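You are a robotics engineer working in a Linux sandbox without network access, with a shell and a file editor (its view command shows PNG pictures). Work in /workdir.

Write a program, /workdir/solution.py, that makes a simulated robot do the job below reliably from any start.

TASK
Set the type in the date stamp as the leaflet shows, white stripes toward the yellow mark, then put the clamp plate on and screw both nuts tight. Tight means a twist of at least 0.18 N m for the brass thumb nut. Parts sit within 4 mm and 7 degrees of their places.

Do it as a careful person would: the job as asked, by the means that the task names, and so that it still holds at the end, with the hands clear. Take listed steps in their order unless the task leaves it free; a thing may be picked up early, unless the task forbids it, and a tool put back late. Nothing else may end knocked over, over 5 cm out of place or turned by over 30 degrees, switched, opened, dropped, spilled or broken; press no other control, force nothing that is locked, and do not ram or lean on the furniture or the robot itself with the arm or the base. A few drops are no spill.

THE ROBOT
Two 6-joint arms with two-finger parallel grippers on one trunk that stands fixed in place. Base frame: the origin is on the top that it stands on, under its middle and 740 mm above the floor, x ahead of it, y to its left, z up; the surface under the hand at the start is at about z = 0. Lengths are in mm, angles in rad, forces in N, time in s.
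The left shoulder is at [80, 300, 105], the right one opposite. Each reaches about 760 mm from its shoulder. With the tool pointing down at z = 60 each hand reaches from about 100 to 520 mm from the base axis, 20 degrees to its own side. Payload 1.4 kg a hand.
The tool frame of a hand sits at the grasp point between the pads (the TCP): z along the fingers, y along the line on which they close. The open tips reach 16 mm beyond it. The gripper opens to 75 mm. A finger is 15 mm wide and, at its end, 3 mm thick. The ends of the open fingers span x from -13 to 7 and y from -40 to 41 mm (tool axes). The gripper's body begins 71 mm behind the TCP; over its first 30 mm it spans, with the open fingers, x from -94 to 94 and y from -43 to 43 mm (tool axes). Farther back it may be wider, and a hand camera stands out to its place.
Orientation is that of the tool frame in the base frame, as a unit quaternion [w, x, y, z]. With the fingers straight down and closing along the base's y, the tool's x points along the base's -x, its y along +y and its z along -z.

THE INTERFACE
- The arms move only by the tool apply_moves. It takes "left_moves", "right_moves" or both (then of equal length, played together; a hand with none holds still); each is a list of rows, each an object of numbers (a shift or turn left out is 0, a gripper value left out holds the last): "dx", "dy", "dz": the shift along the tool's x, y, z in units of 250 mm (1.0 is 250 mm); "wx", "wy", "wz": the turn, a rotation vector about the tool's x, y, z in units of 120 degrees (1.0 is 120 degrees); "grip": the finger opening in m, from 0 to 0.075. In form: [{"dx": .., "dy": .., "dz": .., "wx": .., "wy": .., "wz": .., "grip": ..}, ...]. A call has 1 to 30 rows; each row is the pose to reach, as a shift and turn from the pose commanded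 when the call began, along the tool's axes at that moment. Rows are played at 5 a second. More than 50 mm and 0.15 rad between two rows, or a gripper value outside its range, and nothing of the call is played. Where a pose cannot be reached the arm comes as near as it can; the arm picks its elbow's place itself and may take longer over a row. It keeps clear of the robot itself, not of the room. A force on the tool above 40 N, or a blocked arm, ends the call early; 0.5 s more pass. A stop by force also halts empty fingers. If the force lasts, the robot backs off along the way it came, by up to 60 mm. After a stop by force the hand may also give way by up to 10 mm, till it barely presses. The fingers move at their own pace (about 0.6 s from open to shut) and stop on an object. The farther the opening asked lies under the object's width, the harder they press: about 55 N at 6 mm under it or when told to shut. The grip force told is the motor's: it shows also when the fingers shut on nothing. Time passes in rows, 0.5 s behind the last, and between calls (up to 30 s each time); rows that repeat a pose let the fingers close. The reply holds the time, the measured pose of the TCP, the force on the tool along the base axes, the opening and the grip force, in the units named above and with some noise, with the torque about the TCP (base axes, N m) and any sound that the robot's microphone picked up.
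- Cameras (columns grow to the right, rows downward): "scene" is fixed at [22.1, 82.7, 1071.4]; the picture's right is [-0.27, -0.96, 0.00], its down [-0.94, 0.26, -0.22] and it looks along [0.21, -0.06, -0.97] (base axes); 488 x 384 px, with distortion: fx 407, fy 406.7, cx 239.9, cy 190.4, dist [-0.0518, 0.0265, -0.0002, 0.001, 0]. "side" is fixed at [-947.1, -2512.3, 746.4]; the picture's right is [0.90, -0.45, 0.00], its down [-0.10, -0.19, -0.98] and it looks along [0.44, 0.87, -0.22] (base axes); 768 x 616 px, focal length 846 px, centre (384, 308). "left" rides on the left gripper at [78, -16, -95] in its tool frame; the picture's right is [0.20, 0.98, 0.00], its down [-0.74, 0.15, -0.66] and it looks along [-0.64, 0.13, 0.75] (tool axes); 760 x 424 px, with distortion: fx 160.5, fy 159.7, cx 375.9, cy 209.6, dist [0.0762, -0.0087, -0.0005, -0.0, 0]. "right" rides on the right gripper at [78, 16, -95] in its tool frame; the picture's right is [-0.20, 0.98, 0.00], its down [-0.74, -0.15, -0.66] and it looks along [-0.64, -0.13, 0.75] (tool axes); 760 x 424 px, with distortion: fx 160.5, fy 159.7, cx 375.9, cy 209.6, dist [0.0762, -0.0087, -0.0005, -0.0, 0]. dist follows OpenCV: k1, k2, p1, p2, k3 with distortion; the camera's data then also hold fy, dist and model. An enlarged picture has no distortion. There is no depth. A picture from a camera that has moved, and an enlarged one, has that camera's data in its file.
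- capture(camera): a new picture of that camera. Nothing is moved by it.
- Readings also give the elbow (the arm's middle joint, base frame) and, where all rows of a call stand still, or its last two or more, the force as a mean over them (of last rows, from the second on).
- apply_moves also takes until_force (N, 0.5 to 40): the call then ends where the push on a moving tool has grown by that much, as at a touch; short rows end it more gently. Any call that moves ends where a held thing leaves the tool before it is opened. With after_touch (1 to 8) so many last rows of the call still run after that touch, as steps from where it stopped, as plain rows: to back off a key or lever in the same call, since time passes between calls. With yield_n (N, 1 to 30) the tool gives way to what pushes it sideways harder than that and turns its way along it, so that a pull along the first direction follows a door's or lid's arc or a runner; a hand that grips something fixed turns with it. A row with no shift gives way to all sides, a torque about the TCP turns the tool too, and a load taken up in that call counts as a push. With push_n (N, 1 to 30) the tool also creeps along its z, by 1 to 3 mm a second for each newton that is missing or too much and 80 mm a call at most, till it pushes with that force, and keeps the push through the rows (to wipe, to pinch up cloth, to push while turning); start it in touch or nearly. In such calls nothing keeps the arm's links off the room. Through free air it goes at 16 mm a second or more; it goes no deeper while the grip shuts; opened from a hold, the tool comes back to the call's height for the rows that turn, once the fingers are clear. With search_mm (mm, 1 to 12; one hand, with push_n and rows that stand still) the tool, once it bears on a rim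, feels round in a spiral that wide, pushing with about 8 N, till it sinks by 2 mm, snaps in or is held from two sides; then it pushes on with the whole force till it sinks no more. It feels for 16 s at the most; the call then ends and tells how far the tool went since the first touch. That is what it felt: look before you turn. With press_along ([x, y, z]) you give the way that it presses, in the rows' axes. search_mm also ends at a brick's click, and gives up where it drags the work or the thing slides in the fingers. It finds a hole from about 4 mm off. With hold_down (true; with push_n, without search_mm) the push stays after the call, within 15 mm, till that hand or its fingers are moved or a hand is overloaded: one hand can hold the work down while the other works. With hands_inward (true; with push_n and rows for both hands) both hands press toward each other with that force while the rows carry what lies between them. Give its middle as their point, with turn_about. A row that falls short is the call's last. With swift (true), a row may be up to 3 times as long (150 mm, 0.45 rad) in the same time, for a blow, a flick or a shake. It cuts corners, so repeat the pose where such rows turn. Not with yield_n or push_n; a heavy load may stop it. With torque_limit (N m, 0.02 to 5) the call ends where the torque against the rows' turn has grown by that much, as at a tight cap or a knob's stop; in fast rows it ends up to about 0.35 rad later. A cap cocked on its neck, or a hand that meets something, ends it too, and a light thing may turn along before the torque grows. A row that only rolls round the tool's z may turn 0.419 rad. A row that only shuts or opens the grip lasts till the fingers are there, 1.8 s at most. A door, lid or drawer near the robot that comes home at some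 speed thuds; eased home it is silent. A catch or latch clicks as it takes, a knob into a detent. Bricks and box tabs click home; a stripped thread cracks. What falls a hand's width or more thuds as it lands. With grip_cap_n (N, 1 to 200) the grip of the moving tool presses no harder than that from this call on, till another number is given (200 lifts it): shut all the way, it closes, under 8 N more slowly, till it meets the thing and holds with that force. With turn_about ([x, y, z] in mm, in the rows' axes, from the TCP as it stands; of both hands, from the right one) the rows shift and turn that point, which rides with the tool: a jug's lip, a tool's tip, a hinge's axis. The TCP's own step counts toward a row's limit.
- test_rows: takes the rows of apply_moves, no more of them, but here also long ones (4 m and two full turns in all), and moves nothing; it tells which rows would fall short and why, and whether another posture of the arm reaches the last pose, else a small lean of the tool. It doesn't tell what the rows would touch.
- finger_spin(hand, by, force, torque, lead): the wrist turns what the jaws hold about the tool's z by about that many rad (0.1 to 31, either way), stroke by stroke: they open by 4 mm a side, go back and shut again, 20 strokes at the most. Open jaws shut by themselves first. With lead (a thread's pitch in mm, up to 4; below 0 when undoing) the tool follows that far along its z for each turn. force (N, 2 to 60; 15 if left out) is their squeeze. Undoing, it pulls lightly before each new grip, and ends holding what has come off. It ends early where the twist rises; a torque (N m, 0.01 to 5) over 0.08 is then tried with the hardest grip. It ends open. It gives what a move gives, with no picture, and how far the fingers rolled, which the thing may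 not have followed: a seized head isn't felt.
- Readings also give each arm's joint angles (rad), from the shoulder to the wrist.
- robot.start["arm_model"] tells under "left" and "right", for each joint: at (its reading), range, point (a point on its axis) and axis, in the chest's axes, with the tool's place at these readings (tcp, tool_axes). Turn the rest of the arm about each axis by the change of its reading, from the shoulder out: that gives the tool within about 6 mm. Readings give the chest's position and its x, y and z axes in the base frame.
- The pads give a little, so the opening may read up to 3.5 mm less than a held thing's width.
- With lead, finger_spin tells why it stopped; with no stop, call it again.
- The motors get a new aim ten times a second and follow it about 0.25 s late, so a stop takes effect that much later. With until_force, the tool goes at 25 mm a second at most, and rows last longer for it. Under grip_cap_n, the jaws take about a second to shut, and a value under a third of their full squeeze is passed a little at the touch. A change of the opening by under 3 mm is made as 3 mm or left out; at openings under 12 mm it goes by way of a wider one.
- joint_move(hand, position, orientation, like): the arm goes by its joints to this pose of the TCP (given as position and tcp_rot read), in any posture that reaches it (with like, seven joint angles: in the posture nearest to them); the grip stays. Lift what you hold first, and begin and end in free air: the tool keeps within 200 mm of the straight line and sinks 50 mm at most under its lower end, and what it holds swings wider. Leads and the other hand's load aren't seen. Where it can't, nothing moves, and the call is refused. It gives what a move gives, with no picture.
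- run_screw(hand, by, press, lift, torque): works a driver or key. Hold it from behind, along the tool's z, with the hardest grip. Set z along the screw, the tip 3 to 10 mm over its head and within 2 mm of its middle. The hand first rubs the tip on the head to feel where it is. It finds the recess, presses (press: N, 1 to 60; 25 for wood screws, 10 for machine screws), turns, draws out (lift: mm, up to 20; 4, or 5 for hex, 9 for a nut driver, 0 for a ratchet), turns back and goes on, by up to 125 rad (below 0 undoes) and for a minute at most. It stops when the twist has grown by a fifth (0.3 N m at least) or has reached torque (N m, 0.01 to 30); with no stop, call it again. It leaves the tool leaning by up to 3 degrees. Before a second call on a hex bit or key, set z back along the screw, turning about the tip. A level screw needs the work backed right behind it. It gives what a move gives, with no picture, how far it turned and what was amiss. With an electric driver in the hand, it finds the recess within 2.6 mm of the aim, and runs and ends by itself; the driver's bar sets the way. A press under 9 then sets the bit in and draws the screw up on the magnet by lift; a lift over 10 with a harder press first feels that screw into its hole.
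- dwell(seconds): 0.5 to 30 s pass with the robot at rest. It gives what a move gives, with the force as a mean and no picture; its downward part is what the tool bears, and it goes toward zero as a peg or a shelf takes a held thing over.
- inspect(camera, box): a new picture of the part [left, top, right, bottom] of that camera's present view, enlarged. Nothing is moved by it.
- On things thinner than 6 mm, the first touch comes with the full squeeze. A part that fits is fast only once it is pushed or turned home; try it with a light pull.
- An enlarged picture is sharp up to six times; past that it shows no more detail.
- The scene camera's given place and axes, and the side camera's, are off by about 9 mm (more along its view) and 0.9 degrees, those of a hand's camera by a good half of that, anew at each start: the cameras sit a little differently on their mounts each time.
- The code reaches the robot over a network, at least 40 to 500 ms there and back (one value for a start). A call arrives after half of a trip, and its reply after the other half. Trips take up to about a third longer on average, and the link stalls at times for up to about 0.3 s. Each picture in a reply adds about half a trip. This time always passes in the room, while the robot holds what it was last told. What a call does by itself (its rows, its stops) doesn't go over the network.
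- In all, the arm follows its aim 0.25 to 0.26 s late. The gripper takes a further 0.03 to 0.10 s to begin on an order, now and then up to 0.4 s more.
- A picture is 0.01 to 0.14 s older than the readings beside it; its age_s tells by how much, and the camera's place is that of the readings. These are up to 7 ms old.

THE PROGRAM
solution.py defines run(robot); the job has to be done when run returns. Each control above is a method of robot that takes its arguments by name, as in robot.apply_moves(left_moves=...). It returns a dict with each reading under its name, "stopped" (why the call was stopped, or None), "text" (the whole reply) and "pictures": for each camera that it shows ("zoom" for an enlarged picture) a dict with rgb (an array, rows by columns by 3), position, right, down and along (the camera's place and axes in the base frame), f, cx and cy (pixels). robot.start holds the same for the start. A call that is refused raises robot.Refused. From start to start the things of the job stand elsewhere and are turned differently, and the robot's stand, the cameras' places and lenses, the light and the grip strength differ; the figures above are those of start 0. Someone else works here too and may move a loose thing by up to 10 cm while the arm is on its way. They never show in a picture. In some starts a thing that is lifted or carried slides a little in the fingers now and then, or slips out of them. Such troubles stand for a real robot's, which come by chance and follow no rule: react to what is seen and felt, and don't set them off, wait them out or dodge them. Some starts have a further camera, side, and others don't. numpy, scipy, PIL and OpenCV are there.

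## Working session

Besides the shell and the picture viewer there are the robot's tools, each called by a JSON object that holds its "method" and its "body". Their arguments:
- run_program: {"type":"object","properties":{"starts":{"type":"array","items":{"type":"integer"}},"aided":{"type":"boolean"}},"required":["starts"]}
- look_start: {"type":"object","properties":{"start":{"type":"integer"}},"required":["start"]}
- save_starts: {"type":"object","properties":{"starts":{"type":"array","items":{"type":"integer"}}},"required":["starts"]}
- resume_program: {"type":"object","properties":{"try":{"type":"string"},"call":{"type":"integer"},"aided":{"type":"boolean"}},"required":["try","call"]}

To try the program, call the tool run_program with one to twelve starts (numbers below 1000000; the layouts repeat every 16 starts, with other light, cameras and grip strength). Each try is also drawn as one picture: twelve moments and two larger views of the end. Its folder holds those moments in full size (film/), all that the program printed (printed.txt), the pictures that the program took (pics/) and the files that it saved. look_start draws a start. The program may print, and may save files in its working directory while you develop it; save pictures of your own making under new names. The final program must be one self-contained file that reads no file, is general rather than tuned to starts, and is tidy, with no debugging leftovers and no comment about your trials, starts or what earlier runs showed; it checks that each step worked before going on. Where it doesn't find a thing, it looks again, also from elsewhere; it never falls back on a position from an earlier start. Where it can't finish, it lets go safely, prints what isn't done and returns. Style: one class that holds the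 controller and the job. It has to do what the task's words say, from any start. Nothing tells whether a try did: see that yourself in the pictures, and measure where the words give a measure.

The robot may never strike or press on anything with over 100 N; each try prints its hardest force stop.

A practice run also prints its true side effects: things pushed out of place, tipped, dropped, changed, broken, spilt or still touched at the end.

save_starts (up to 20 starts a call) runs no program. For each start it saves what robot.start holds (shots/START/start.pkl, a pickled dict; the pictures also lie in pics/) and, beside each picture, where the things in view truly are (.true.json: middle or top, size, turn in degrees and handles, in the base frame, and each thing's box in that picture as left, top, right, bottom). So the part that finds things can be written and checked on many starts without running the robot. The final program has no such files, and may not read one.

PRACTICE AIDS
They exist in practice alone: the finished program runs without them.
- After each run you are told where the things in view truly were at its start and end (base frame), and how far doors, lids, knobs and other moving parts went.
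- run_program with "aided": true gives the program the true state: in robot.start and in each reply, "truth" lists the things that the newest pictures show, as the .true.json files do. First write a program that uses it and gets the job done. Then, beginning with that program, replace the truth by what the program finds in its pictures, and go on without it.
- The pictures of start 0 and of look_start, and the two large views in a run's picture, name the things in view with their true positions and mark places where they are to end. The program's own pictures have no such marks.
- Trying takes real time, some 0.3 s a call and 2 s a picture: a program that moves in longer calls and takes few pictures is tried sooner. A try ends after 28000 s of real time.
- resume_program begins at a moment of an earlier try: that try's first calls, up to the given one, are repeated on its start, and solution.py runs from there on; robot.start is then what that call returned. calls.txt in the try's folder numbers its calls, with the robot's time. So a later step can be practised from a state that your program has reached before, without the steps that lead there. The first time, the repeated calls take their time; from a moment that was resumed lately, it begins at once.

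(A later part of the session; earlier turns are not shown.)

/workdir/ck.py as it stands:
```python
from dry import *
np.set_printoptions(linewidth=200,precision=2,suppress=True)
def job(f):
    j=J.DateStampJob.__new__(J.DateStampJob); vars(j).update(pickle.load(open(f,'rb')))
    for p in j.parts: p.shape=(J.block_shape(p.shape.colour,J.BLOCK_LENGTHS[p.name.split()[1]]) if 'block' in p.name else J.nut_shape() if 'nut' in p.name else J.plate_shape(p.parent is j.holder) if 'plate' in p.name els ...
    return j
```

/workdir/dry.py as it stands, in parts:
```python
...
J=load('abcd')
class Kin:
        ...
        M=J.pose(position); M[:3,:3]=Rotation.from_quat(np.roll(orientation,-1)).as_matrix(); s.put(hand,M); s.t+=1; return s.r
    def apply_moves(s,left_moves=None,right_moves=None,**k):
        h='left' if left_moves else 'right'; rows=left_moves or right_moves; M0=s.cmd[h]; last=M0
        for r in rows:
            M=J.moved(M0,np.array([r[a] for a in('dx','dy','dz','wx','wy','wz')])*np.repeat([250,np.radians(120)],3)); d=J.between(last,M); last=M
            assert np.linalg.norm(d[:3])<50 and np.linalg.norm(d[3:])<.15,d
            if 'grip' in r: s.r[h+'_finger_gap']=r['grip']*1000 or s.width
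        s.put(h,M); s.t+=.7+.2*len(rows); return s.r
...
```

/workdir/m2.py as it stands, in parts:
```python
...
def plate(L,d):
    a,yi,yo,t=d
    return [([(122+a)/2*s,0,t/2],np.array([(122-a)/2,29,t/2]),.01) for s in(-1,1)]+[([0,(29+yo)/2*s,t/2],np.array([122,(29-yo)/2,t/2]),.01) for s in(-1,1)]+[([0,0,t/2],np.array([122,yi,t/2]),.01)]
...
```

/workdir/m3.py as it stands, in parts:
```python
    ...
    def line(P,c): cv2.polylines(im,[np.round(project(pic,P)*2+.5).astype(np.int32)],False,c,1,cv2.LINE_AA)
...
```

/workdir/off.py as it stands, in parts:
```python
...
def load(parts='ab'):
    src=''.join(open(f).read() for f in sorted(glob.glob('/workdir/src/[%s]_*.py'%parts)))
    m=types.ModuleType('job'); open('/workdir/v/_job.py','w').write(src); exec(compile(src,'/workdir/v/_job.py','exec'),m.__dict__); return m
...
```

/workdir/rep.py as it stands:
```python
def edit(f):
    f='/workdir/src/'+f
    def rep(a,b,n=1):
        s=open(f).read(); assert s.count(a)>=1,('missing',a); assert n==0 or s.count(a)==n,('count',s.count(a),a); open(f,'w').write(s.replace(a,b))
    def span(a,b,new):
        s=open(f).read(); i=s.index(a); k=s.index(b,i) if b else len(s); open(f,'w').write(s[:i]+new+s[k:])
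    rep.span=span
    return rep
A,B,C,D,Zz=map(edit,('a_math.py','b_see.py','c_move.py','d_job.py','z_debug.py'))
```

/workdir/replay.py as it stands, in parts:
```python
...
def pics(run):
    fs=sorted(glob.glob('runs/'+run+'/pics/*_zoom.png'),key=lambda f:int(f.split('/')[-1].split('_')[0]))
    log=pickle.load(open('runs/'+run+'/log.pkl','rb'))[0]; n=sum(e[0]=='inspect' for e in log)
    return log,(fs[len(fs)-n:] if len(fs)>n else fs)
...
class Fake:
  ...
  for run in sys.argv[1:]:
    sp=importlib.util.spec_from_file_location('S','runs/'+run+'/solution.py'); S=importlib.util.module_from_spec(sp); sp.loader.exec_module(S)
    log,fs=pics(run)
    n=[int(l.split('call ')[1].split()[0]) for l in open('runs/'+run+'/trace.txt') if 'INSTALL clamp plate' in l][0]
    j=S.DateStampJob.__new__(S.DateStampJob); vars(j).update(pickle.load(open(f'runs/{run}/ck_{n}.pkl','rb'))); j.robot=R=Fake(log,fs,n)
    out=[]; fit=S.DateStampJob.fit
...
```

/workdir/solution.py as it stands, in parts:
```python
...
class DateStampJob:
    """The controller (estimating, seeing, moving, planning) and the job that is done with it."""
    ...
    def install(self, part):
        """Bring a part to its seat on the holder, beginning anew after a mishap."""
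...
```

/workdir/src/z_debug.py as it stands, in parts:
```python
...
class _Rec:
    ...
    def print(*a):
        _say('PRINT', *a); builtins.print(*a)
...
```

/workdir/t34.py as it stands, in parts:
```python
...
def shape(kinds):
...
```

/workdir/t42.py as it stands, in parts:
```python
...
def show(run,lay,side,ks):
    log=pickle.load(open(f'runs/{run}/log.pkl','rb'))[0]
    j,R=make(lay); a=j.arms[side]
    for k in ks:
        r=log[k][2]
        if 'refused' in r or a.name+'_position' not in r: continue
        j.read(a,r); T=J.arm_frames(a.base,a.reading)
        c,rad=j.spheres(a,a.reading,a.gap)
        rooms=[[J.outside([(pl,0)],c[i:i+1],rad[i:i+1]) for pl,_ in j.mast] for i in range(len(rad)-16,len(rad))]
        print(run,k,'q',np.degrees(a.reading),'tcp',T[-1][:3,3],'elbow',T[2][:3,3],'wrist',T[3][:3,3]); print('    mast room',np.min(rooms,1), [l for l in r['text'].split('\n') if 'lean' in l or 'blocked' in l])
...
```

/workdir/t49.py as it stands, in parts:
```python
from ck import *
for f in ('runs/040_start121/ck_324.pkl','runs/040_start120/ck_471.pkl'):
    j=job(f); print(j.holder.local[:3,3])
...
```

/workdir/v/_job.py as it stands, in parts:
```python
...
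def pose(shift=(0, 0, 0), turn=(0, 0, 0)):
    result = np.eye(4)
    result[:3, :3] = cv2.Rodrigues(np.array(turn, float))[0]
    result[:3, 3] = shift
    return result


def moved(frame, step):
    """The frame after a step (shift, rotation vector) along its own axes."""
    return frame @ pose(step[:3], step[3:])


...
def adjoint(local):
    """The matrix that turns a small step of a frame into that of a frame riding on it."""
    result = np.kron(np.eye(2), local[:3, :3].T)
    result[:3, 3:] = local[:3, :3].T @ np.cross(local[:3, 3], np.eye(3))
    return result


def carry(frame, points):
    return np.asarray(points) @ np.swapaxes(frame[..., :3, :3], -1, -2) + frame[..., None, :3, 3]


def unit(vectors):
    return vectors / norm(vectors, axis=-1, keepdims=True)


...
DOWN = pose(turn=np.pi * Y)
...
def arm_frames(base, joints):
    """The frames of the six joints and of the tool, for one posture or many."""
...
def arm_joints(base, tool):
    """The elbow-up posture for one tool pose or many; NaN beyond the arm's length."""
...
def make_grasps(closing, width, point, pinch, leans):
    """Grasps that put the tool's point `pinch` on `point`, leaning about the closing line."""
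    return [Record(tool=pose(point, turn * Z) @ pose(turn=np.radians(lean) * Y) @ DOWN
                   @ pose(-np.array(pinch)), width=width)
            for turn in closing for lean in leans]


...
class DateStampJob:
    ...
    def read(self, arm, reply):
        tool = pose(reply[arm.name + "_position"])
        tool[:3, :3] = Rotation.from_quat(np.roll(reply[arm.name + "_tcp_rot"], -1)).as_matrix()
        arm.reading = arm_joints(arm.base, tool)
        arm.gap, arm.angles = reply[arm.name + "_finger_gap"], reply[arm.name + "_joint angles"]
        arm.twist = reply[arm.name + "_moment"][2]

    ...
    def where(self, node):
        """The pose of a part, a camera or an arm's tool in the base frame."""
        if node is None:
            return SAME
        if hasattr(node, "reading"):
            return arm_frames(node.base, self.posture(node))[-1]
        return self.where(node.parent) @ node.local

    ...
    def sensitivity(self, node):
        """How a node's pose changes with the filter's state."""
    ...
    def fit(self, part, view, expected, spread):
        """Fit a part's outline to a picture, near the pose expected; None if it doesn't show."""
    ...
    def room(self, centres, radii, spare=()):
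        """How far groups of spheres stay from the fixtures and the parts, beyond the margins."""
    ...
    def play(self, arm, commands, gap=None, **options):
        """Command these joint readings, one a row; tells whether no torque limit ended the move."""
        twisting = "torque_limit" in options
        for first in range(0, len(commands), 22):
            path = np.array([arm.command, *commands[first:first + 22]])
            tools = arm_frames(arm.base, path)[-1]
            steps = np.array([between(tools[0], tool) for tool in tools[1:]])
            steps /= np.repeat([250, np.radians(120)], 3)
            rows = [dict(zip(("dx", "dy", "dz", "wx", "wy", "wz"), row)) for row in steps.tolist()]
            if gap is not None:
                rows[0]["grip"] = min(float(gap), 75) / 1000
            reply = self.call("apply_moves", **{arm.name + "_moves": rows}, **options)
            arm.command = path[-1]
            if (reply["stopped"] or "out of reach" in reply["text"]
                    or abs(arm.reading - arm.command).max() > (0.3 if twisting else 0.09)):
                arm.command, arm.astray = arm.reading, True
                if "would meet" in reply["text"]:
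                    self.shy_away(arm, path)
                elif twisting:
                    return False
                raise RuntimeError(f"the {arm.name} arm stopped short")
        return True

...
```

View /workdir/v/m.png

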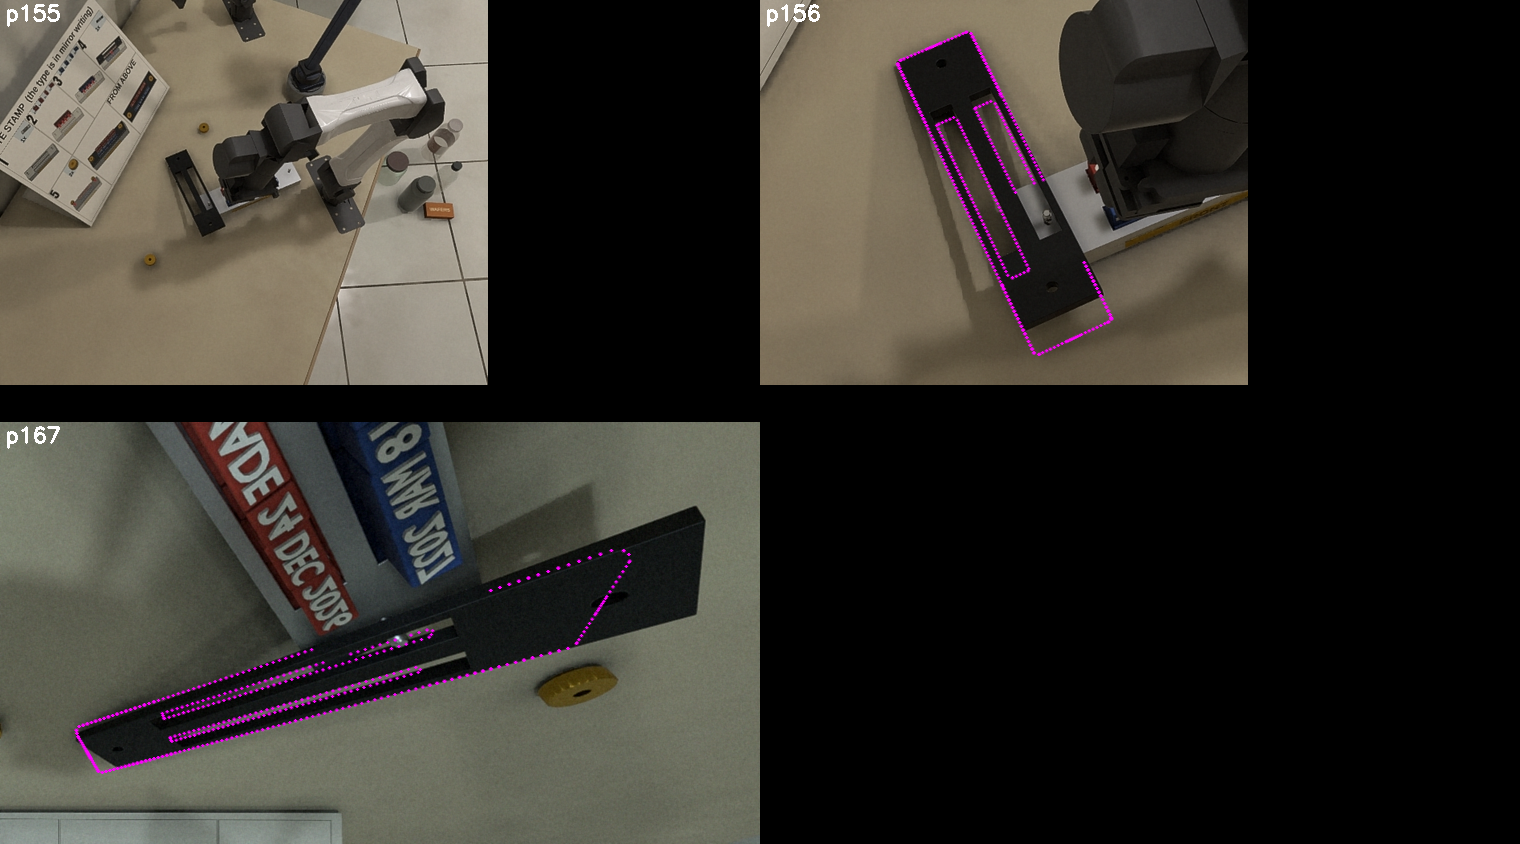

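```bash
cd /workdir; cat > t52.py <<'E'
from ck import *
import sys
for run,ckn in (('046_start136',363),('040_start120',365)):
    j=job(f'runs/{run}/ck_{ckn}.pkl')
    log,_=pickle.load(open(f'runs/{run}/log.pkl','rb'))
    k=[i for i,e in enumerate(log) if 'held thing left' in e[2].get('text','')][0]
    n,kw,r=log[k]; print(r['text'])
    prev=[e for e in log[:k] if e[0]=='apply_moves'][-1][2]
    a=j.arms[0]; j.read(a,prev); print('prev t',prev['t'],j.where(a)[:3,3],prev['left_gripper_force'])
    M0=J.arm_frames(a.base,a.reading)[-1]
    H=j.where(j.holder); loc=np.linalg.inv(J.pose((0,0,17.5))@J.DOWN)
    for i,row in enumerate(kw['left_moves']):
        M=J.moved(M0,np.array([row[x] for x in('dx','dy','dz','wx','wy','wz')])*np.repeat([250,np.radians(120)],3))
        T=J.arm_frames(a.base,J.arm_joints(a.base,M)+a.offset)[-1]; P=T@loc
        pts=J.carry(P,j.plate.shape.point)
        print(i+1,P[:3,3],'yaw %.0f'%np.degrees(np.arctan2(P[1,0],P[0,0])),'tilt %.1f'%np.degrees(np.arccos(abs(P[2,2]))),'low %.0f'%pts[:,2].min(),'room %.1f'%j.room(pts,np.zeros(len(pts)),[j.plate]))
    j.read(a,r); print('stop',j.where(a)[:3,3])
E
python3 t52.py
```

```text
t: 436.9
left_position: [351.5, 205.9, 95.8]
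left_tcp_rot: [-0.007, 0.491, 0.871, 0.006]
left_contact_force: [0.7, -0.1, -0.7]
left_moment: [0.01, -0.03, -0.02]
left_finger_gap: 0.0
left_gripper_force: 44.5
left_joint angles: [0.403, 0.279, 0.0, 1.625, 1.25, 1.585, -0.623]
left_elbow: [144.8, 263.9, 359.2]
right_position: [249.8, -244.8, 179.3]
right_tcp_rot: [0.144, -0.12, 0.982, 0.029]
right_contact_force: [-1.0, 0.6, -1.0]
right_moment: [0.01, 0.01, 0.0]
right_finger_gap: 26.0
right_gripper_force: 0.0
right_joint angles: [0.264, -0.356, 0.0, 1.887, 1.318, 1.553, 0.023]
right_elbow: [-10.0, -319.0, 352.1]
left joints allow a turn about the tool's z of: [1.396, -2.793]
chest position: [-0.0, 0.1, 105.1]
chest axes: [[1.0, 0.0, 0.0], [0.0, 1.0, 0.0], [0.0, 0.0, 1.0]]
stopped in row 11 (left hand): the held thing left the tool; the commanded pose is now the measured one
prev t 432.9 [447.1   71.2   52.17] 57.8
1 [438.94  94.86  28.9 ] yaw -124 tilt 2.9 low 28 room 29.7
2 [433.1  112.03  35.13] yaw -117 tilt 2.8 low 34 room 35.5
3 [426.16 128.52  40.97] yaw -110 tilt 2.8 low 39 room 30.8
4 [418.22 144.25  46.38] yaw -103 tilt 2.7 low 44 room 18.0
5 [409.38 159.15  51.37] yaw -96 tilt 2.7 low 49 room 20.8
6 [399.73 173.16  55.9 ] yaw -88 tilt 2.7 low 53 room 10.5
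7 [389.4  186.24  59.97] yaw -81 tilt 2.6 low 56 room 13.6
8 [378.48 198.36  63.56] yaw -74 tilt 2.6 low 60 room 13.8
9 [367.1  209.49  66.66] yaw -67 tilt 2.6 low 62 room 14.6
10 [355.36 219.63  69.26] yaw -60 tilt 2.5 low 65 room 16.1
11 [343.38 228.78  71.34] yaw -53 tilt 2.5 low 67 room 17.4
12 [331.25 236.96  72.9 ] yaw -46 tilt 2.5 low 69 room 18.3
13 [319.09 244.19  73.94] yaw -39 tilt 2.4 low 70 room 18.8
14 [306.99 250.51  74.44] yaw -31 tilt 2.4 low 70 room 18.8
15 [295.04 255.96  74.4 ] yaw -24 tilt 2.4 low 70 room 18.4
16 [283.32 260.61  73.82] yaw -17 tilt 2.4 low 70 room 17.7
17 [271.91 264.51  72.7 ] yaw -10 tilt 2.4 low 69 room 16.4
18 [260.87 267.74  71.04] yaw -3 tilt 2.4 low 67 room 14.8
19 [250.26 270.36  68.84] yaw 4 tilt 2.3 low 66 room 13.0
stop [355.5  216.89  95.67]
t: 483.5
left_position: [403.8, 141.7, 82.9]
left_tcp_rot: [-0.007, 0.745, 0.667, 0.004]
left_contact_force: [-0.9, 1.4, -0.8]
left_moment: [0.02, -0.01, 0.02]
left_finger_gap: 0.0
left_gripper_force: 44.7
left_joint angles: [0.543, 0.496, 0.0, 1.375, 1.283, 1.583, -1.138]
left_elbow: [185.1, 224.9, 337.2]
right_position: [252.9, -273.7, 177.2]
right_tcp_rot: [0.141, -0.048, 0.989, 0.014]
right_contact_force: [-0.6, 0.4, 0.0]
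right_moment: [0.01, 0.01, 0.0]
right_finger_gap: 26.0
right_gripper_force: 0.0
right_joint angles: [0.122, -0.363, 0.0, 1.899, 1.319, 1.562, 0.026]
right_elbow: [-13.1, -308.9, 352.0]
left joints allow a turn about the tool's z of: [0.873, -3.316]
chest position: [-0.0, 0.0, 104.9]
chest axes: [[1.0, 0.0, 0.0], [0.0, 1.0, 0.0], [0.0, 0.0, 1.0]]
stopped in row 6 (left hand): the held thing left the tool; the commanded pose is now the measured one
prev t 480.5 [445.57  70.84  54.93] 57.9
1 [437.52  93.66  35.  ] yaw -124 tilt 2.3 low 34 room 30.8
2 [431.54 110.87  41.37] yaw -117 tilt 2.2 low 41 room 34.3
3 [424.45 127.39  47.31] yaw -109 tilt 2.2 low 47 room 29.1
4 [416.36 143.15  52.81] yaw -102 tilt 2.1 low 52 room 22.9
5 [407.36 158.07  57.84] yaw -95 tilt 2.0 low 56 room 19.3
6 [397.56 172.1   62.41] yaw -88 tilt 2.0 low 61 room 15.6
7 [387.06 185.19  66.48] yaw -81 tilt 1.9 low 64 room 19.0
8 [375.99 197.32  70.04] yaw -74 tilt 1.8 low 68 room 17.9
9 [364.46 208.45  73.09] yaw -67 tilt 1.8 low 71 room 19.9
10 [352.57 218.58  75.62] yaw -60 tilt 1.7 low 73 room 21.8
11 [340.44 227.71  77.61] yaw -52 tilt 1.6 low 75 room 23.4
12 [328.18 235.87  79.05] yaw -45 tilt 1.6 low 77 room 24.4
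13 [315.89 243.07  79.94] yaw -38 tilt 1.5 low 78 room 24.8
14 [303.68 249.36  80.28] yaw -31 tilt 1.5 low 78 room 24.8
15 [291.62 254.77  80.06] yaw -24 tilt 1.5 low 78 room 24.6
16 [279.81 259.37  79.29] yaw -17 tilt 1.4 low 77 room 23.7
17 [268.33 263.22  77.95] yaw -10 tilt 1.4 low 76 room 22.3
18 [257.23 266.39  76.06] yaw -3 tilt 1.4 low 75 room 20.4
19 [246.58 268.95  73.61] yaw 5 tilt 1.4 low 73 room 18.1
stop [409.59 154.57  83.4 ]
```

```bash
cd /workdir; for f in runs/04[056]*/trace.txt runs/03[5-9]*/trace.txt; do echo "$(echo $f | cut -d/ -f2) $(awk '/INSTALL clamp/{f=1} /INSTALL nut/{f=0} f' $f | grep -E ' hold ' | awk '{$1="";$2="";$4=""; printf "%s |", $0}' | tr -s ' ' | cut -c1-200)"; done 2>/dev/null | grep '\['
```

```text
040_start112  375.3 [ 0.1 -0.1 18.2 179.9 -0. 0.4] | 379.4 [ 0.4 -0.1 18.3 179.8 0. 0.3] | 407.9 [ 0.8 -0.2 18.2 179.8 0. -0.8] | 434.4 [ 1.1 -0.1 18.1 179.7 0.1 -1.6] |
040_start113  419.4 [ 0.8 0.1 17.8 -0.1 -179.2 0. ] | 424.0 [ 0.8 0.1 17.8 -0.1 -179.2 0.1] |
040_start114  421.9 [ 0.6 0.1 16.7 -0.4 -180. 0.1] | 424.8 [ 0.6 0.2 16.7 0.4 180. -0.2] |
040_start115  495.9 [ -6.2 0.1 17.2 0.2 159.9 -0.3] | 500.0 [ -6.2 0.1 17.3 0.2 159.9 -0.4] |
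040_start116  362.6 [ 1.2 0.4 17.7 0.6 -179.6 0.5] | 365.2 [ 1.2 0.5 17.6 0.6 -179.6 0.7] |
040_start117  344.6 [ -0.6 -0.1 17.4 180. -0.2 0.7] | 349.1 [ -0.6 -0.1 17.5 180. -0.2 0.8] |
040_start119  399.6 [ -1.8 0.1 17.2 -0.1 170.2 0.3] | 401.4 [ -1.7 0.1 17.2 -0.1 170.2 0.3] |
040_start120  480.5 [ 1.7 -0.1 19.2 -179.9 0.2 0.4] | 505.9 [ 2.8 0.1 18.4 0.3 -169.8 0.1] | 511.0 [ 2.5 0.1 18.6 0.3 -169.8 0.3] | 547.8 [ 2.2 0.1 18.7 0.2 -170.5 0.5] | 581.1 [ 2.5 0.4 23.4 0.1 -170.2 0.5] | 600
040_start121  351.6 [ 0.3 -0.3 17.4 -179.9 -0.1 -0.1] | 356.6 [ 0.4 -0.3 17.3 -179.8 -0.1 -0.1] |
040_start122  270.2 [ 2.6 0.3 17.5 0.1 -179.8 0.2] | 272.7 [ 2.6 0.3 17.5 0.1 -179.8 0.3] |
040_start124  304.9 [ 0.4 0.1 16.7 0.1 -179.8 -0.1] | 308.6 [ 0.3 0.1 16.6 0.2 -179.9 -0.1] |
040_start127  272.6 [ -0.5 0.2 16.8 -0.1 179.8 -0.2] | 277.2 [ -0.5 0.2 16.9 -0.1 179.8 -0.3] |
045_start128  344.1 [ 0. -0. 16.3 179.8 -0.4 0.7] | 348.0 [ -0. -0. 16.4 179.8 -0.4 0.7] |
045_start131  505.7 [ -5.2 0. 17.6 0.4 160.2 0.3] | 510.9 [ -5.4 -0.1 17.8 0.4 160.1 0.3] |
045_start135  415.2 [ -4.6 0. 17.1 0.1 170.2 0.2] | 419.6 [ -4.6 0. 17.1 0.1 170.2 0.3] |
045_start137  336.6 [ -1.1 -0.2 16.4 -179.9 0.4 0.2] | 341.5 [ -1. -0.2 16.4 -179.8 0.4 0.3] |
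046_start129  324.6 [ 0.5 -0. 19.2 0.2 -179.2 0.1] | 328.4 [ 0.4 0. 19.4 0.2 -179.2 0.3] |
046_start130  325.6 [ -0.9 0.2 19.2 -0.1 -180. 0.2] | 328.1 [ -0.9 0.2 19.2 -0.1 -180. 0.3] |
046_start132  340.0 [ -0.5 0.1 19.1 0.6 -179.3 0.3] | 342.5 [ -0.8 0.1 19.2 0.6 -179.3 0.5] |
046_start133  354.0 [ -0.7 -0. 19.3 179.9 0.1 0.9] | 356.5 [ -0.7 -0. 19.4 179.8 0.1 1.1] |
046_start134  338.5 [ 0.1 0.1 17.2 0.3 -180. 0.3] | 340.9 [ 0.2 0.2 17.2 0.3 -179.9 0.4] |
046_start136  432.9 [ -0.7 -0.2 16.4 -180. 0.3 -0.2] |
046_start138  351.0 [ 2. 0.4 16.1 -0.1 -179.7 0.4] | 358.0 [ 2.1 0.5 16.2 -0.1 -179.7 0.7] |
046_start139  476.5 [ -1.7 0.1 19.3 0.4 -179.6 0.7] | 485.1 [ -1.6 0.5 22.3 0.1 -179.8 1.2] |
046_start140  385.9 [ -0.2 -0. 15.8 -0.2 -179.8 -0.3] | 390.0 [ -0.3 -0. 15.6 -0.1 -179.9 -0.4] |
046_start141  319.9 [ -1.5 -0.2 16.5 -179.9 -0.6 -0.7] | 328.0 [ -1.5 -0.2 16.5 -179.9 -0.5 -0.6] |
046_start142  485.5 [ 1.4 0.2 16.4 -0.3 -179.6 0.1] | 487.7 [ 1.5 0.2 16.4 -0.3 -179.6 0.2] |
046_start143  327.5 [ 0.2 0. 17.2 -0.2 -179.7 0.1] | 332.3 [ 0.3 0.1 17.3 -0.2 -179.7 0.3] |
038_start101  422.2 [ -0.1 -0.1 16.6 179.9 -0. 0.8] | 425.0 [ -0.1 -0.1 16.7 179.8 -0. 0.8] |
038_start102  378.8 [ 0.1 0. 20.5 0.9 -179.1 0.2] | 381.4 [ 0.1 0.3 20.1 0.7 -179.3 0.4] |
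038_start103  510.2 [ -1.9 0. 17.7 -0.1 169.9 0.3] | 512.7 [ -1.9 0. 17.7 -0.1 169.9 0.5] |
038_start104  508.5 [ -0.9 -0.4 18. -179.9 0.2 -0.3] | 513.8 [ -1. -0.5 17.9 -179.8 0.2 -0.4] |
038_start105  349.3 [ -1.4 -0.3 18. -179.9 0.5 0.1] | 354.2 [ -1.3 -0.3 18. -179.8 0.6 0.2] |
038_start106  412.8 [ -0.9 0. 19.9 0.9 -179.6 0.3] | 416.1 [ -1.3 0.1 20. 0.9 -179.6 0.5] |
038_start108  329.1 [ -1. -0.3 17.2 -179.9 0.3 0.2] | 333.7 [ -1. -0.5 18.8 -180. 0.3 0.5] |
038_start109  337.3 [ -1.3 -0.3 17.8 -179.9 0.3 0.2] | 339.3 [ -1.3 -0.3 17.9 -179.8 0.2 0. ] |
038_start111  533.7 [ -0.9 0.1 17.8 -0.6 -179.7 0.1] | 539.1 [ -0.9 0.1 17.9 -0.6 -179.7 0.2] |
038_start96  421.3 [ -2.1 0.1 17.9 179.9 -0.4 0.4] | 425.6 [ -2.2 0.2 17.9 179.8 -0.4 0.4] |
038_start97  301.6 [ -0.3 0.1 16.8 0.5 179.9 -0.2] | 305.4 [ -0.5 0.1 16.9 0.5 179.9 -0.4] |
038_start99  577.8 [ -6. 0.1 17.5 0.2 160.1 -0.1] | 581.4 [ -6. 0.1 17.6 0.1 160. -0.2] |
```

```bash
cd /workdir; cat > t53.py <<'E'
# snapshots of all try_guess calls for the plate while replaying a run
import sys,pickle,importlib.util,cv2,numpy as np
from replay import *
run=sys.argv[1]; n=int(sys.argv[2])
sp=importlib.util.spec_from_file_location('S','runs/'+run+'/solution.py'); S=importlib.util.module_from_spec(sp); sp.loader.exec_module(S)
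log,fs=pics(run)
j=S.DateStampJob.__new__(S.DateStampJob); vars(j).update(pickle.load(open(f'runs/{run}/ck_{n}.pkl','rb'))); j.robot=R=Fake(log,fs,n)
out=[]; tg=S.DateStampJob.try_guess
def f(self,part,view,place,error):
    r=tg(self,part,view,place,error)
    st={k:v for k,v in vars(self).items() if k not in('robot','lenses')}
    v={k:x for k,x in vars(view).items() if k!='rgb'}
    out.append(dict(p=R.p,file=fs[R.p-1],blob=pickle.dumps((st,part,v)),place=place,support=r and r.support))
    return r
S.DateStampJob.try_guess=f; S.print=lambda *a:None
try: j.install(j.plate)
except (Done,RuntimeError,LookupError) as e: print('end',repr(e))
pickle.dump(out,open(f'snap/guess_{run}.pkl','wb')); print(len(out),R.n,len(log))
E
time python3 t53.py 046_start136 363; cat off.py | head -40
```

```text
end LookupError('not found: clamp plate')
193 662 664
# offline helpers: fake robot that crops a stored picture
import sys,pickle,glob,json,numpy as np,cv2,time
import types
def load(parts='ab'):
    src=''.join(open(f).read() for f in sorted(glob.glob('/workdir/src/[%s]_*.py'%parts)))
    m=types.ModuleType('job'); open('/workdir/v/_job.py','w').write(src); exec(compile(src,'/workdir/v/_job.py','exec'),m.__dict__); return m
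np.set_printoptions(precision=2,suppress=True,linewidth=170)
class Fake:
    def __init__(s,start): s.start=start; s.next=None
    def inspect(s,camera,box):
        if s.next is not None: return {'pictures':{'zoom':s.next}}
        p=s.start['pictures'][camera]; K=np.array([[p['f'],0,p['cx']],[0,p['fy'],p['cy']],[0,0,1]])
        return {'pictures':{'zoom':dict(p,rgb=cv2.undistort(p['rgb'],K,np.array(p['dist'],float)))}}
def truth(i):
    t=json.load(open(glob.glob(f'/workdir/shots/{i%16}/pics/*scene*.true.json')[0])); return t['things'] if isinstance(t,dict) else t
def show(view,fits=(),scale=1):
    im=np.clip(view.rgb,0,255).astype(np.uint8)[...,::-1].copy()
    for f in fits:
        if f is not None:
            for p in f.outline.pixel: cv2.circle(im,(int(p[0]*16),int(p[1]*16)),14,(0,255,0),-1,cv2.LINE_AA,4)
    return im
real	0m26.174s
user	0m48.651s
sys	0m1.306s
```

```bash
cd /workdir; cat > t54.py <<'E'
from off import *
J=load('abcd'); inv=np.linalg.inv; Z=J.Z; Y=J.Y; X=J.X
def restore(s):
    st,part,v=pickle.loads(s['blob']); j=J.DateStampJob.__new__(J.DateStampJob); vars(j).update(st)
    rgb=cv2.GaussianBlur(cv2.imread(s['file'])[...,::-1].astype(np.float32),(0,0),0.7)
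    return j,part,J.Record(rgb=rgb,**v)
def tg(j,part,view,place,dev):
    seen=inv(j.where(view.camera))@place; slope=J.adjoint(seen)@j.sensitivity(view.camera)
    axes=np.kron(np.eye(2),place[:3,:3]); spread=axes.T@np.diag(np.square(dev))@axes
    ray=np.r_[J.unit(inv(seen)[:3,3]),0,0,0]; doubt=slope@j.covariance@slope.T; spread[3:,3:]+=doubt[3:,3:]
    return j.fit(part,view,seen,spread+2*np.outer(ray,ray)*np.trace(doubt[:3,:3]))
if __name__=='__main__':
  S=pickle.load(open('snap/guess_046_start136.pkl','rb'))
  for s in S[:int(sys.argv[1])]:
    j,part,view=restore(s); place=s['place']; eye=j.where(view.camera)[:3,3]; res=[]; t0=time.time()
    for h,pitch in ((12,0),(25,-.2),(25,.2),(30,0),(50,0)):
        g=J.pose((eye-place[:3,3])*h/eye[2])@place@J.pose(turn=pitch*Y)
        f=tg(j,part,view,g,(10,10,10,.1,.1,.06))
        if f is not None: res.append((f.support,f.share,f.surprise,h,pitch,j.where(view.camera)@f.seen))
    if not res: continue
    b=max(res,key=lambda r:r[0]); P=b[-1]
    print(s['p'],view.name,'guess',place[:2,3],'flat %.2f'%(s['support'] or 0),'|',' '.join('%.2f'%r[0] for r in res),'| share %.2f surp %.1f'%b[1:3],J.carry(P,[[0,0,4]])[0].round(),'n',P[:3,2],'%.1fs'%(time.time()-t0))
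E
python3 t54.py 60
```

```text
151 scene guess [750.  95.] flat 0.04 | 0.09 0.13 0.10 0.14 0.16 | share 0.63 surp 0.2 [732. 117.  54.] n [0.03 0.   1.  ] 0.2s
152 scene guess [290. 275.] flat 0.03 | 0.34 0.19 0.12 0.26 0.26 | share 0.57 surp 19.8 [284. 242.  28.] n [-0.1   0.03  0.99] 0.3s
153 scene guess [445. -90.] flat 0.00 | 0.25 0.35 | share 0.41 surp 6.3 [459. -73.  66.] n [ 0.02 -0.04  1.  ] 0.1s
154 scene guess [  90. -320.] flat 0.40 | 0.39 0.11 0.35 0.14 0.12 | share 0.48 surp 0.1 [  92. -310.   17.] n [-0. -0.  1.] 0.2s
156 scene guess [380. 190.] flat 0.57 | 0.90 0.93 0.82 0.92 0.93 | share 1.00 surp 1.3 [383. 188.  29.] n [ 0.04 -0.21  0.98] 0.3s
157 scene guess [385. 135.] flat 0.36 | 0.58 0.61 0.58 0.64 0.62 | share 1.00 surp 3.4 [386. 155.  27.] n [ 0.02 -0.15  0.99] 0.3s
158 scene guess [750.  95.] flat 0.04 | 0.03 0.12 0.06 0.13 0.17 | share 0.63 surp 0.2 [731. 119.  54.] n [-0.01  0.03  1.  ] 0.2s
159 scene guess [510. -65.] flat 0.00 | 0.30 | share 0.25 surp 0.2 [509. -33.  54.] n [-0.   -0.01  1.  ] 0.1s
161 scene guess [380. 180.] flat 0.58 | 0.86 0.87 0.84 0.85 0.70 | share 1.00 surp 0.1 [383. 187.  28.] n [ 0.02 -0.21  0.98] 0.3s
162 scene guess [315. 245.] flat 0.03 | 0.11 0.10 0.06 0.07 0.10 | share 0.54 surp 10.2 [314. 252.   9.] n [-0.09 -0.19  0.98] 0.3s
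163 scene guess [750.  95.] flat 0.04 | 0.04 0.13 0.05 0.13 0.17 | share 0.63 surp 0.3 [731. 119.  54.] n [-0.    0.03  1.  ] 0.3s
164 scene guess [510. -65.] flat 0.00 | 0.20 | share 0.15 surp 0.3 [511. -34.  54.] n [-0.01 -0.01  1.  ] 0.1s
166 left guess [715. -50.] flat 0.00 | 0.65 | share 0.23 surp 4.8 [593.  16.  62.] n [0.05 0.06 1.  ] 0.1s
167 left guess [410. 185.] flat 0.54 | 0.84 0.91 0.87 0.91 0.91 | share 1.00 surp 29.0 [382. 186.  29.] n [ 0.03 -0.2   0.98] 0.4s
168 left guess [385. 250.] flat 0.05 | 0.33 0.17 0.37 0.31 0.18 | share 1.00 surp 8.0 [363. 236.  51.] n [0.19 0.18 0.97] 0.4s
169 left guess [  85. -330.] flat 0.39 | 0.42 0.39 0.36 0.43 0.23 | share 0.80 surp 0.9 [  83. -266.   40.] n [ 0.02 -0.02  1.  ] 0.4s
171 right guess [405. 315.] flat 0.43 | 0.49 0.51 0.15 0.96 0.99 | share 0.85 surp 27.5 [378. 185.  26.] n [ 0.03 -0.2   0.98] 0.4s
172 right guess [390. 165.] flat 0.45 | 0.59 0.58 0.57 0.58 0.26 | share 0.97 surp 12.6 [383. 137.  14.] n [ 0.02 -0.19  0.98] 0.4s
173 right guess [320. 265.] flat 0.23 | 0.26 0.31 0.44 0.43 0.45 | share 0.60 surp 2.5 [289. 163.  57.] n [-0.04  0.15  0.99] 0.2s
174 right guess [410. 380.] flat 0.21 | 0.23 0.28 0.20 0.32 0.38 | share 0.97 surp 7.6 [367. 269.  49.] n [ 0.06 -0.17  0.98] 0.4s
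176 scene guess [380. 180.] flat 0.59 | 0.91 0.90 0.70 0.88 0.71 | share 1.00 surp 5.8 [382. 187.  27.] n [ 0.06 -0.2   0.98] 0.3s
177 scene guess [375. 230.] flat 0.35 | 0.50 0.53 0.43 0.53 0.51 | share 1.00 surp 2.0 [378. 239.  39.] n [ 0.12 -0.2   0.97] 0.3s
178 scene guess [750.  95.] flat 0.04 | 0.04 0.12 0.04 0.13 0.16 | share 0.63 surp 0.2 [732. 117.  54.] n [0.02 0.   1.  ] 0.2s
179 scene guess [385. 125.] flat 0.33 | 0.54 0.56 0.49 0.55 0.52 | share 1.00 surp 3.1 [387. 139.  18.] n [ 0.15 -0.2   0.97] 0.3s
181 left guess [405. 190.] flat 0.50 | 0.90 0.86 0.47 0.91 0.74 | share 0.78 surp 36.7 [382. 191.  28.] n [ 0.02 -0.22  0.98] 0.3s
182 left guess [225. 650.] flat 0.30 | 0.30 0.16 0.29 0.32 0.12 | share 0.92 surp 3.2 [227. 621.  41.] n [ 0.01 -0.01  1.  ] 0.4s
183 left guess [415. 240.] flat 0.34 | 0.38 0.39 0.35 0.34 0.34 | share 0.83 surp 4.6 [391. 249.  30.] n [ 0.03 -0.03  1.  ] 0.3s
184 left guess [115. 650.] flat 0.03 | 0.17 0.10 0.15 0.18 0.16 | share 0.93 surp 10.3 [110. 608.  38.] n [-0.2   0.01  0.98] 0.4s
186 right guess [525. -55.] flat 0.00 | 0.38 | share 0.57 surp 6.4 [428. -94.  72.] n [0.11 0.01 0.99] 0.1s
187 right guess [575. -10.] flat 0.00 | 0.27 | share 0.31 surp 0.7 [484. -54.  57.] n [0.01 0.01 1.  ] 0.1s
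188 right guess [145. 255.] flat 0.16 | 0.47 0.16 0.15 0.20 0.10 | share 0.48 surp 2.1 [150. 230.   3.] n [ 0.01 -0.01  1.  ] 0.3s
189 right guess [ 70. 305.] flat 0.11 | 0.26 0.16 0.48 0.22 0.18 | share 0.72 surp 12.4 [ 65. 260.  41.] n [ 0.   -0.01  1.  ] 0.3s
191 scene guess [380. 180.] flat 0.59 | 0.88 0.86 0.85 0.71 0.71 | share 1.00 surp 5.7 [382. 187.  27.] n [ 0.06 -0.2   0.98] 0.3s
192 scene guess [315. 245.] flat 0.05 | 0.13 0.10 0.04 0.06 0.09 | share 0.55 surp 10.3 [314. 253.   9.] n [-0.1  -0.18  0.98] 0.2s
193 scene guess [750.  95.] flat 0.04 | 0.04 0.13 0.05 0.12 0.16 | share 0.63 surp 0.2 [732. 117.  54.] n [0.02 0.01 1.  ] 0.2s
194 scene guess [510. -65.] flat 0.00 | 0.25 | share 0.35 surp 0.3 [505. -38.  56.] n [-0.02 -0.03  1.  ] 0.1s
196 left guess [410. 185.] flat 0.59 | 0.92 0.93 0.93 0.93 0.94 | share 0.88 surp 45.7 [382. 186.  29.] n [ 0.03 -0.19  0.98] 0.3s
197 left guess [720. -50.] flat 0.00 | 0.70 | share 0.17 surp 2.0 [592.  10.  57.] n [ 0.06 -0.    1.  ] 0.1s
198 left guess [ 535. -215.] flat 0.00 | 0.00 | share 0.04 surp 0.0 [ 478. -163.   34.] n [-0. -0.  1.] 0.1s
199 left guess [  80. -325.] flat 0.29 | 0.46 0.44 0.39 0.47 0.18 | share 0.80 surp 4.1 [  84. -267.   48.] n [0.01 0.03 1.  ] 0.3s
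201 right guess [405. 315.] flat 0.46 | 0.43 0.19 0.16 0.97 0.98 | share 0.86 surp 26.7 [378. 184.  27.] n [ 0.03 -0.2   0.98] 0.4s
202 right guess [390. 170.] flat 0.47 | 0.92 0.60 0.59 0.59 0.33 | share 0.92 surp 21.4 [380. 183.  23.] n [ 0.02 -0.2   0.98] 0.4s
203 right guess [410. 385.] flat 0.20 | 0.23 0.27 0.19 0.30 0.38 | share 0.96 surp 7.5 [367. 272.  50.] n [ 0.05 -0.18  0.98] 0.4s
204 right guess [385. 115.] flat 0.30 | 0.40 0.42 0.28 0.29 0.21 | share 1.00 surp 11.2 [379.  88.  15.] n [ 0.06 -0.18  0.98] 0.4s
206 right guess [545. -20.] flat 0.00 | 0.36 | share 0.41 surp 1.7 [467. -65.  59.] n [0.09 0.04 1.  ] 0.1s
207 right guess [400. 340.] flat 0.41 | 0.45 0.61 0.41 0.39 0.29 | share 0.33 surp 17.5 [371. 230.  43.] n [-0.05  0.03  1.  ] 0.3s
208 right guess [680. 130.] flat 0.73 | 0.54 0.12 0.12 | share 0.12 surp 0.4 [650. 115.  19.] n [-0.04 -0.02  1.  ] 0.2s
209 right guess [495. -75.] flat 0.00 | 0.30 0.50 0.27 0.31 0.42 | share 0.14 surp 3.8 [463. -77.  31.] n [-0.26 -0.04  0.97] 0.2s
211 left guess [420. 185.] flat 0.44 | 0.88 0.78 0.79 0.97 0.42 | share 0.96 surp 35.4 [383. 187.  31.] n [ 0.03 -0.2   0.98] 0.4s
212 left guess [435. 250.] flat 0.39 | 0.39 0.51 0.40 0.51 0.67 | share 0.98 surp 29.7 [375. 222.  41.] n [ 0.04 -0.17  0.99] 0.4s
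213 left guess [735.   0.] flat 0.00 | 0.61 | share 0.26 surp 2.8 [589.  27.  68.] n [ 0.   -0.03  1.  ] 0.1s
214 left guess [335. 195.] flat 0.13 | 0.29 0.26 0.24 0.16 0.16 | share 0.47 surp 12.4 [314. 218.  14.] n [-0.07 -0.19  0.98] 0.3s
216 right guess [405. 305.] flat 0.39 | 0.46 0.54 0.46 0.51 0.72 | share 0.90 surp 17.8 [377. 187.  32.] n [ 0.02 -0.15  0.99] 0.4s
217 right guess [395. 175.] flat 0.44 | 0.98 0.63 0.60 0.60 0.30 | share 0.84 surp 20.5 [383. 184.  25.] n [ 0.01 -0.2   0.98] 0.4s
218 right guess [315. 260.] flat 0.23 | 0.43 0.42 0.24 0.29 0.41 | share 0.11 surp 6.9 [293. 245.   7.] n [ 0.08 -0.15  0.98] 0.3s
219 right guess [390. 120.] flat 0.32 | 0.42 0.42 0.31 0.37 0.25 | share 1.00 surp 11.9 [386.  98.  12.] n [ 0.03 -0.18  0.98] 0.4s
221 scene guess [385. 185.] flat 0.58 | 0.72 0.87 0.81 0.72 0.70 | share 1.00 surp 0.6 [382. 188.  28.] n [ 0.03 -0.21  0.98] 0.3s
222 scene guess [315. 245.] flat 0.12 | 0.21 0.23 0.17 0.15 0.18 | share 0.82 surp 18.3 [290. 228.  43.] n [-0.28  0.12  0.95] 0.2s
223 scene guess [390. 130.] flat 0.34 | 0.58 0.60 0.53 0.62 0.59 | share 1.00 surp 4.4 [386. 148.  25.] n [ 0.01 -0.17  0.98] 0.3s
224 scene guess [750.  95.] flat 0.05 | 0.04 0.13 0.05 0.13 0.16 | share 0.63 surp 0.2 [732. 117.  54.] n [0.02 0.01 1.  ] 0.2s
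```

```bash
cd /workdir; cat t40.py; python3 - <<'E'
import glob,re,numpy as np
for f in sorted(glob.glob('runs/0[34]*/trace.txt')):
    last=None; name=''; out=[]
    for l in open(f):
        if ' > pick' in l: last=None; name=l.split('pick')[1].strip()
        if ' hold [' in l:
            v=np.array(l.split('[')[1].split(']')[0].split(),float); t=float(l.split()[2])
            if last is not None and np.linalg.norm(v[:3]-last[:3])>1.5: out.append('%s %.1f (dz %.1f)'%(name,np.linalg.norm(v[:3]-last[:3]),v[2]-last[2]))
            last=v
        if 'held thing left' in l: out.append(name+' OUT')
    if out: print(f.split('/')[1],'; '.join(out))
E
```

```text
import pickle,glob,numpy as np
for f in sorted(glob.glob('runs/0[2-9]*/log.pkl')):
    try: log=pickle.load(open(f,'rb'))[0]
    except Exception as e: continue
    if not isinstance(log,list): continue
    for k,(n,kw,r) in enumerate(log):
        if 'left the tool' in r.get('text','') or 'thud' in r.get('text',''):
            h='left' if 'left_moves' in kw else 'right'
            prev=[e for e in log[:k] if h+'_position' in e[2]][-1][2]
            # time since grip
            g=[i for i,e in enumerate(log[:k]) if e[0]=='apply_moves' and e[1].get(h+'_moves',[{}])[0].get('grip')==0]
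            print(f[5:16],k,h,'from',np.round(prev[h+'_position']),'at',np.round(r[h+'_position']),'rows',len(kw.get(h+'_moves',[])),'since grip %.1f s'%(r['t']-log[g[-1]][2]['t']), r['stopped'][:18] if r['stopped'] else None, 'thud' in r['text'])
032_start68 nut 1 6.4 (dz 5.7)
032_start72 red month block 1.5 (dz 1.3); nut 2 OUT; nut 2 OUT
033_start84 red year block 2.3 (dz 2.1); clamp plate 5.1 (dz 5.1)
033_start87 red word block 2.2 (dz 1.9)
033_start94 blue month block 1.6 (dz 1.4); blue year block 2.0 (dz 1.7)
033_start95 red year block 2.1 (dz 1.4); blue year block 1.8 (dz 1.3); clamp plate OUT
038_start104 red year block 2.1 (dz 2.0); blue month block 1.6 (dz 1.4)
038_start105 blue month block 1.7 (dz 1.6); blue year block 2.2 (dz -0.3)
038_start108 clamp plate 1.6 (dz 1.6)
040_start114 blue day block 1.7 (dz 1.4); blue year block 3.2 (dz 2.6)
040_start120 red word block 1.8 (dz 1.5); red word block 1.8 (dz 1.6); clamp plate OUT; clamp plate 4.7 (dz 4.7)
040_start121 blue day block 2.9 (dz 2.3); blue year block 5.3 (dz -0.8)
044_start119 nut 2 2.0 (dz 1.5)
045_start128 red year block 3.0 (dz 2.5)
046_start129 nut 2 1.9 (dz 1.5)
046_start134 blue word block 2.6 (dz 2.0)
046_start136 clamp plate OUT
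046_start139 red month block 2.0 (dz 1.8); clamp plate 3.0 (dz 3.0)
046_start141 blue year block 1.8 (dz 1.5)
```

```bash
cd /workdir; python3 - <<'E'
from rep import *
A('''def make_grasps(closing, width, point, pinch, leans):
    """Grasps that put the tool's point `pinch` on `point`, leaning about the closing line."""
    return [Record(tool=pose(point, turn * Z) @ pose(turn=np.radians(lean) * Y) @ DOWN
                   @ pose(-np.array(pinch)), width=width)
''','''def make_grasps(closing, width, point, pinch, leans, cost=0.0):
    """Grasps that put the tool's point `pinch` on `point`, leaning about the closing line."""
    return [Record(tool=pose(point, turn * Z) @ pose(turn=np.radians(lean) * Y) @ DOWN
                   @ pose(-np.array(pinch)), width=width, cost=cost)
''')
A('''(0, 0, 5), (-5, 0, 8), from_below)''','''(0, 0, 5), (-5, 0, 8), from_below, 0.2)''')
A('''                                leans + from_below)''','''                                leans + from_below, 0.2)''')
A('''(0, -10, 10, 20, -20, 30))
''','''(0, -10, 10, 20, -20, 30))
    for x in (-60, -30, 30, 60):    # for where its middle is hemmed in
        shape.grasps += make_grasps([0], 58, (x, 0, 1.5), (0, 0, 16), (0, 15), abs(x) / 20)
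''')
C('''        costs += 0.2 * (widths > widths[0])
''','''        costs += [grasp.cost for grasp in grasps]
''')
C('''hold = Record(tool=inv(part.local), width=part.parent.gap)''','''hold = Record(tool=inv(part.local), width=part.parent.gap, cost=0)''')
D('''hold = Record(tool=inv(part.local), width=arm.gap)''','''hold = Record(tool=inv(part.local), width=arm.gap, cost=0)''')
E
grep -n "widths\|upset" src/*.py
```

```text
src/b_see.py:52:        vars(part).update(shape=shape, places=places, known=False, upset=False, facing=0,
src/b_see.py:516:                unlikely = 0.2 * (place[2, 2] < 0.9 and not part.upset)
src/c_move.py:292:        widths = np.array([grasp.width for grasp in grasps])
src/c_move.py:294:        for width in set(widths):
src/c_move.py:295:            fit = (leeway > 0.04) & (tilt < 1.1) & (widths == width)
src/d_job.py:141:            part.upset = True
src/d_job.py:211:        part.known, part.parent, part.upset = False, None, True
```

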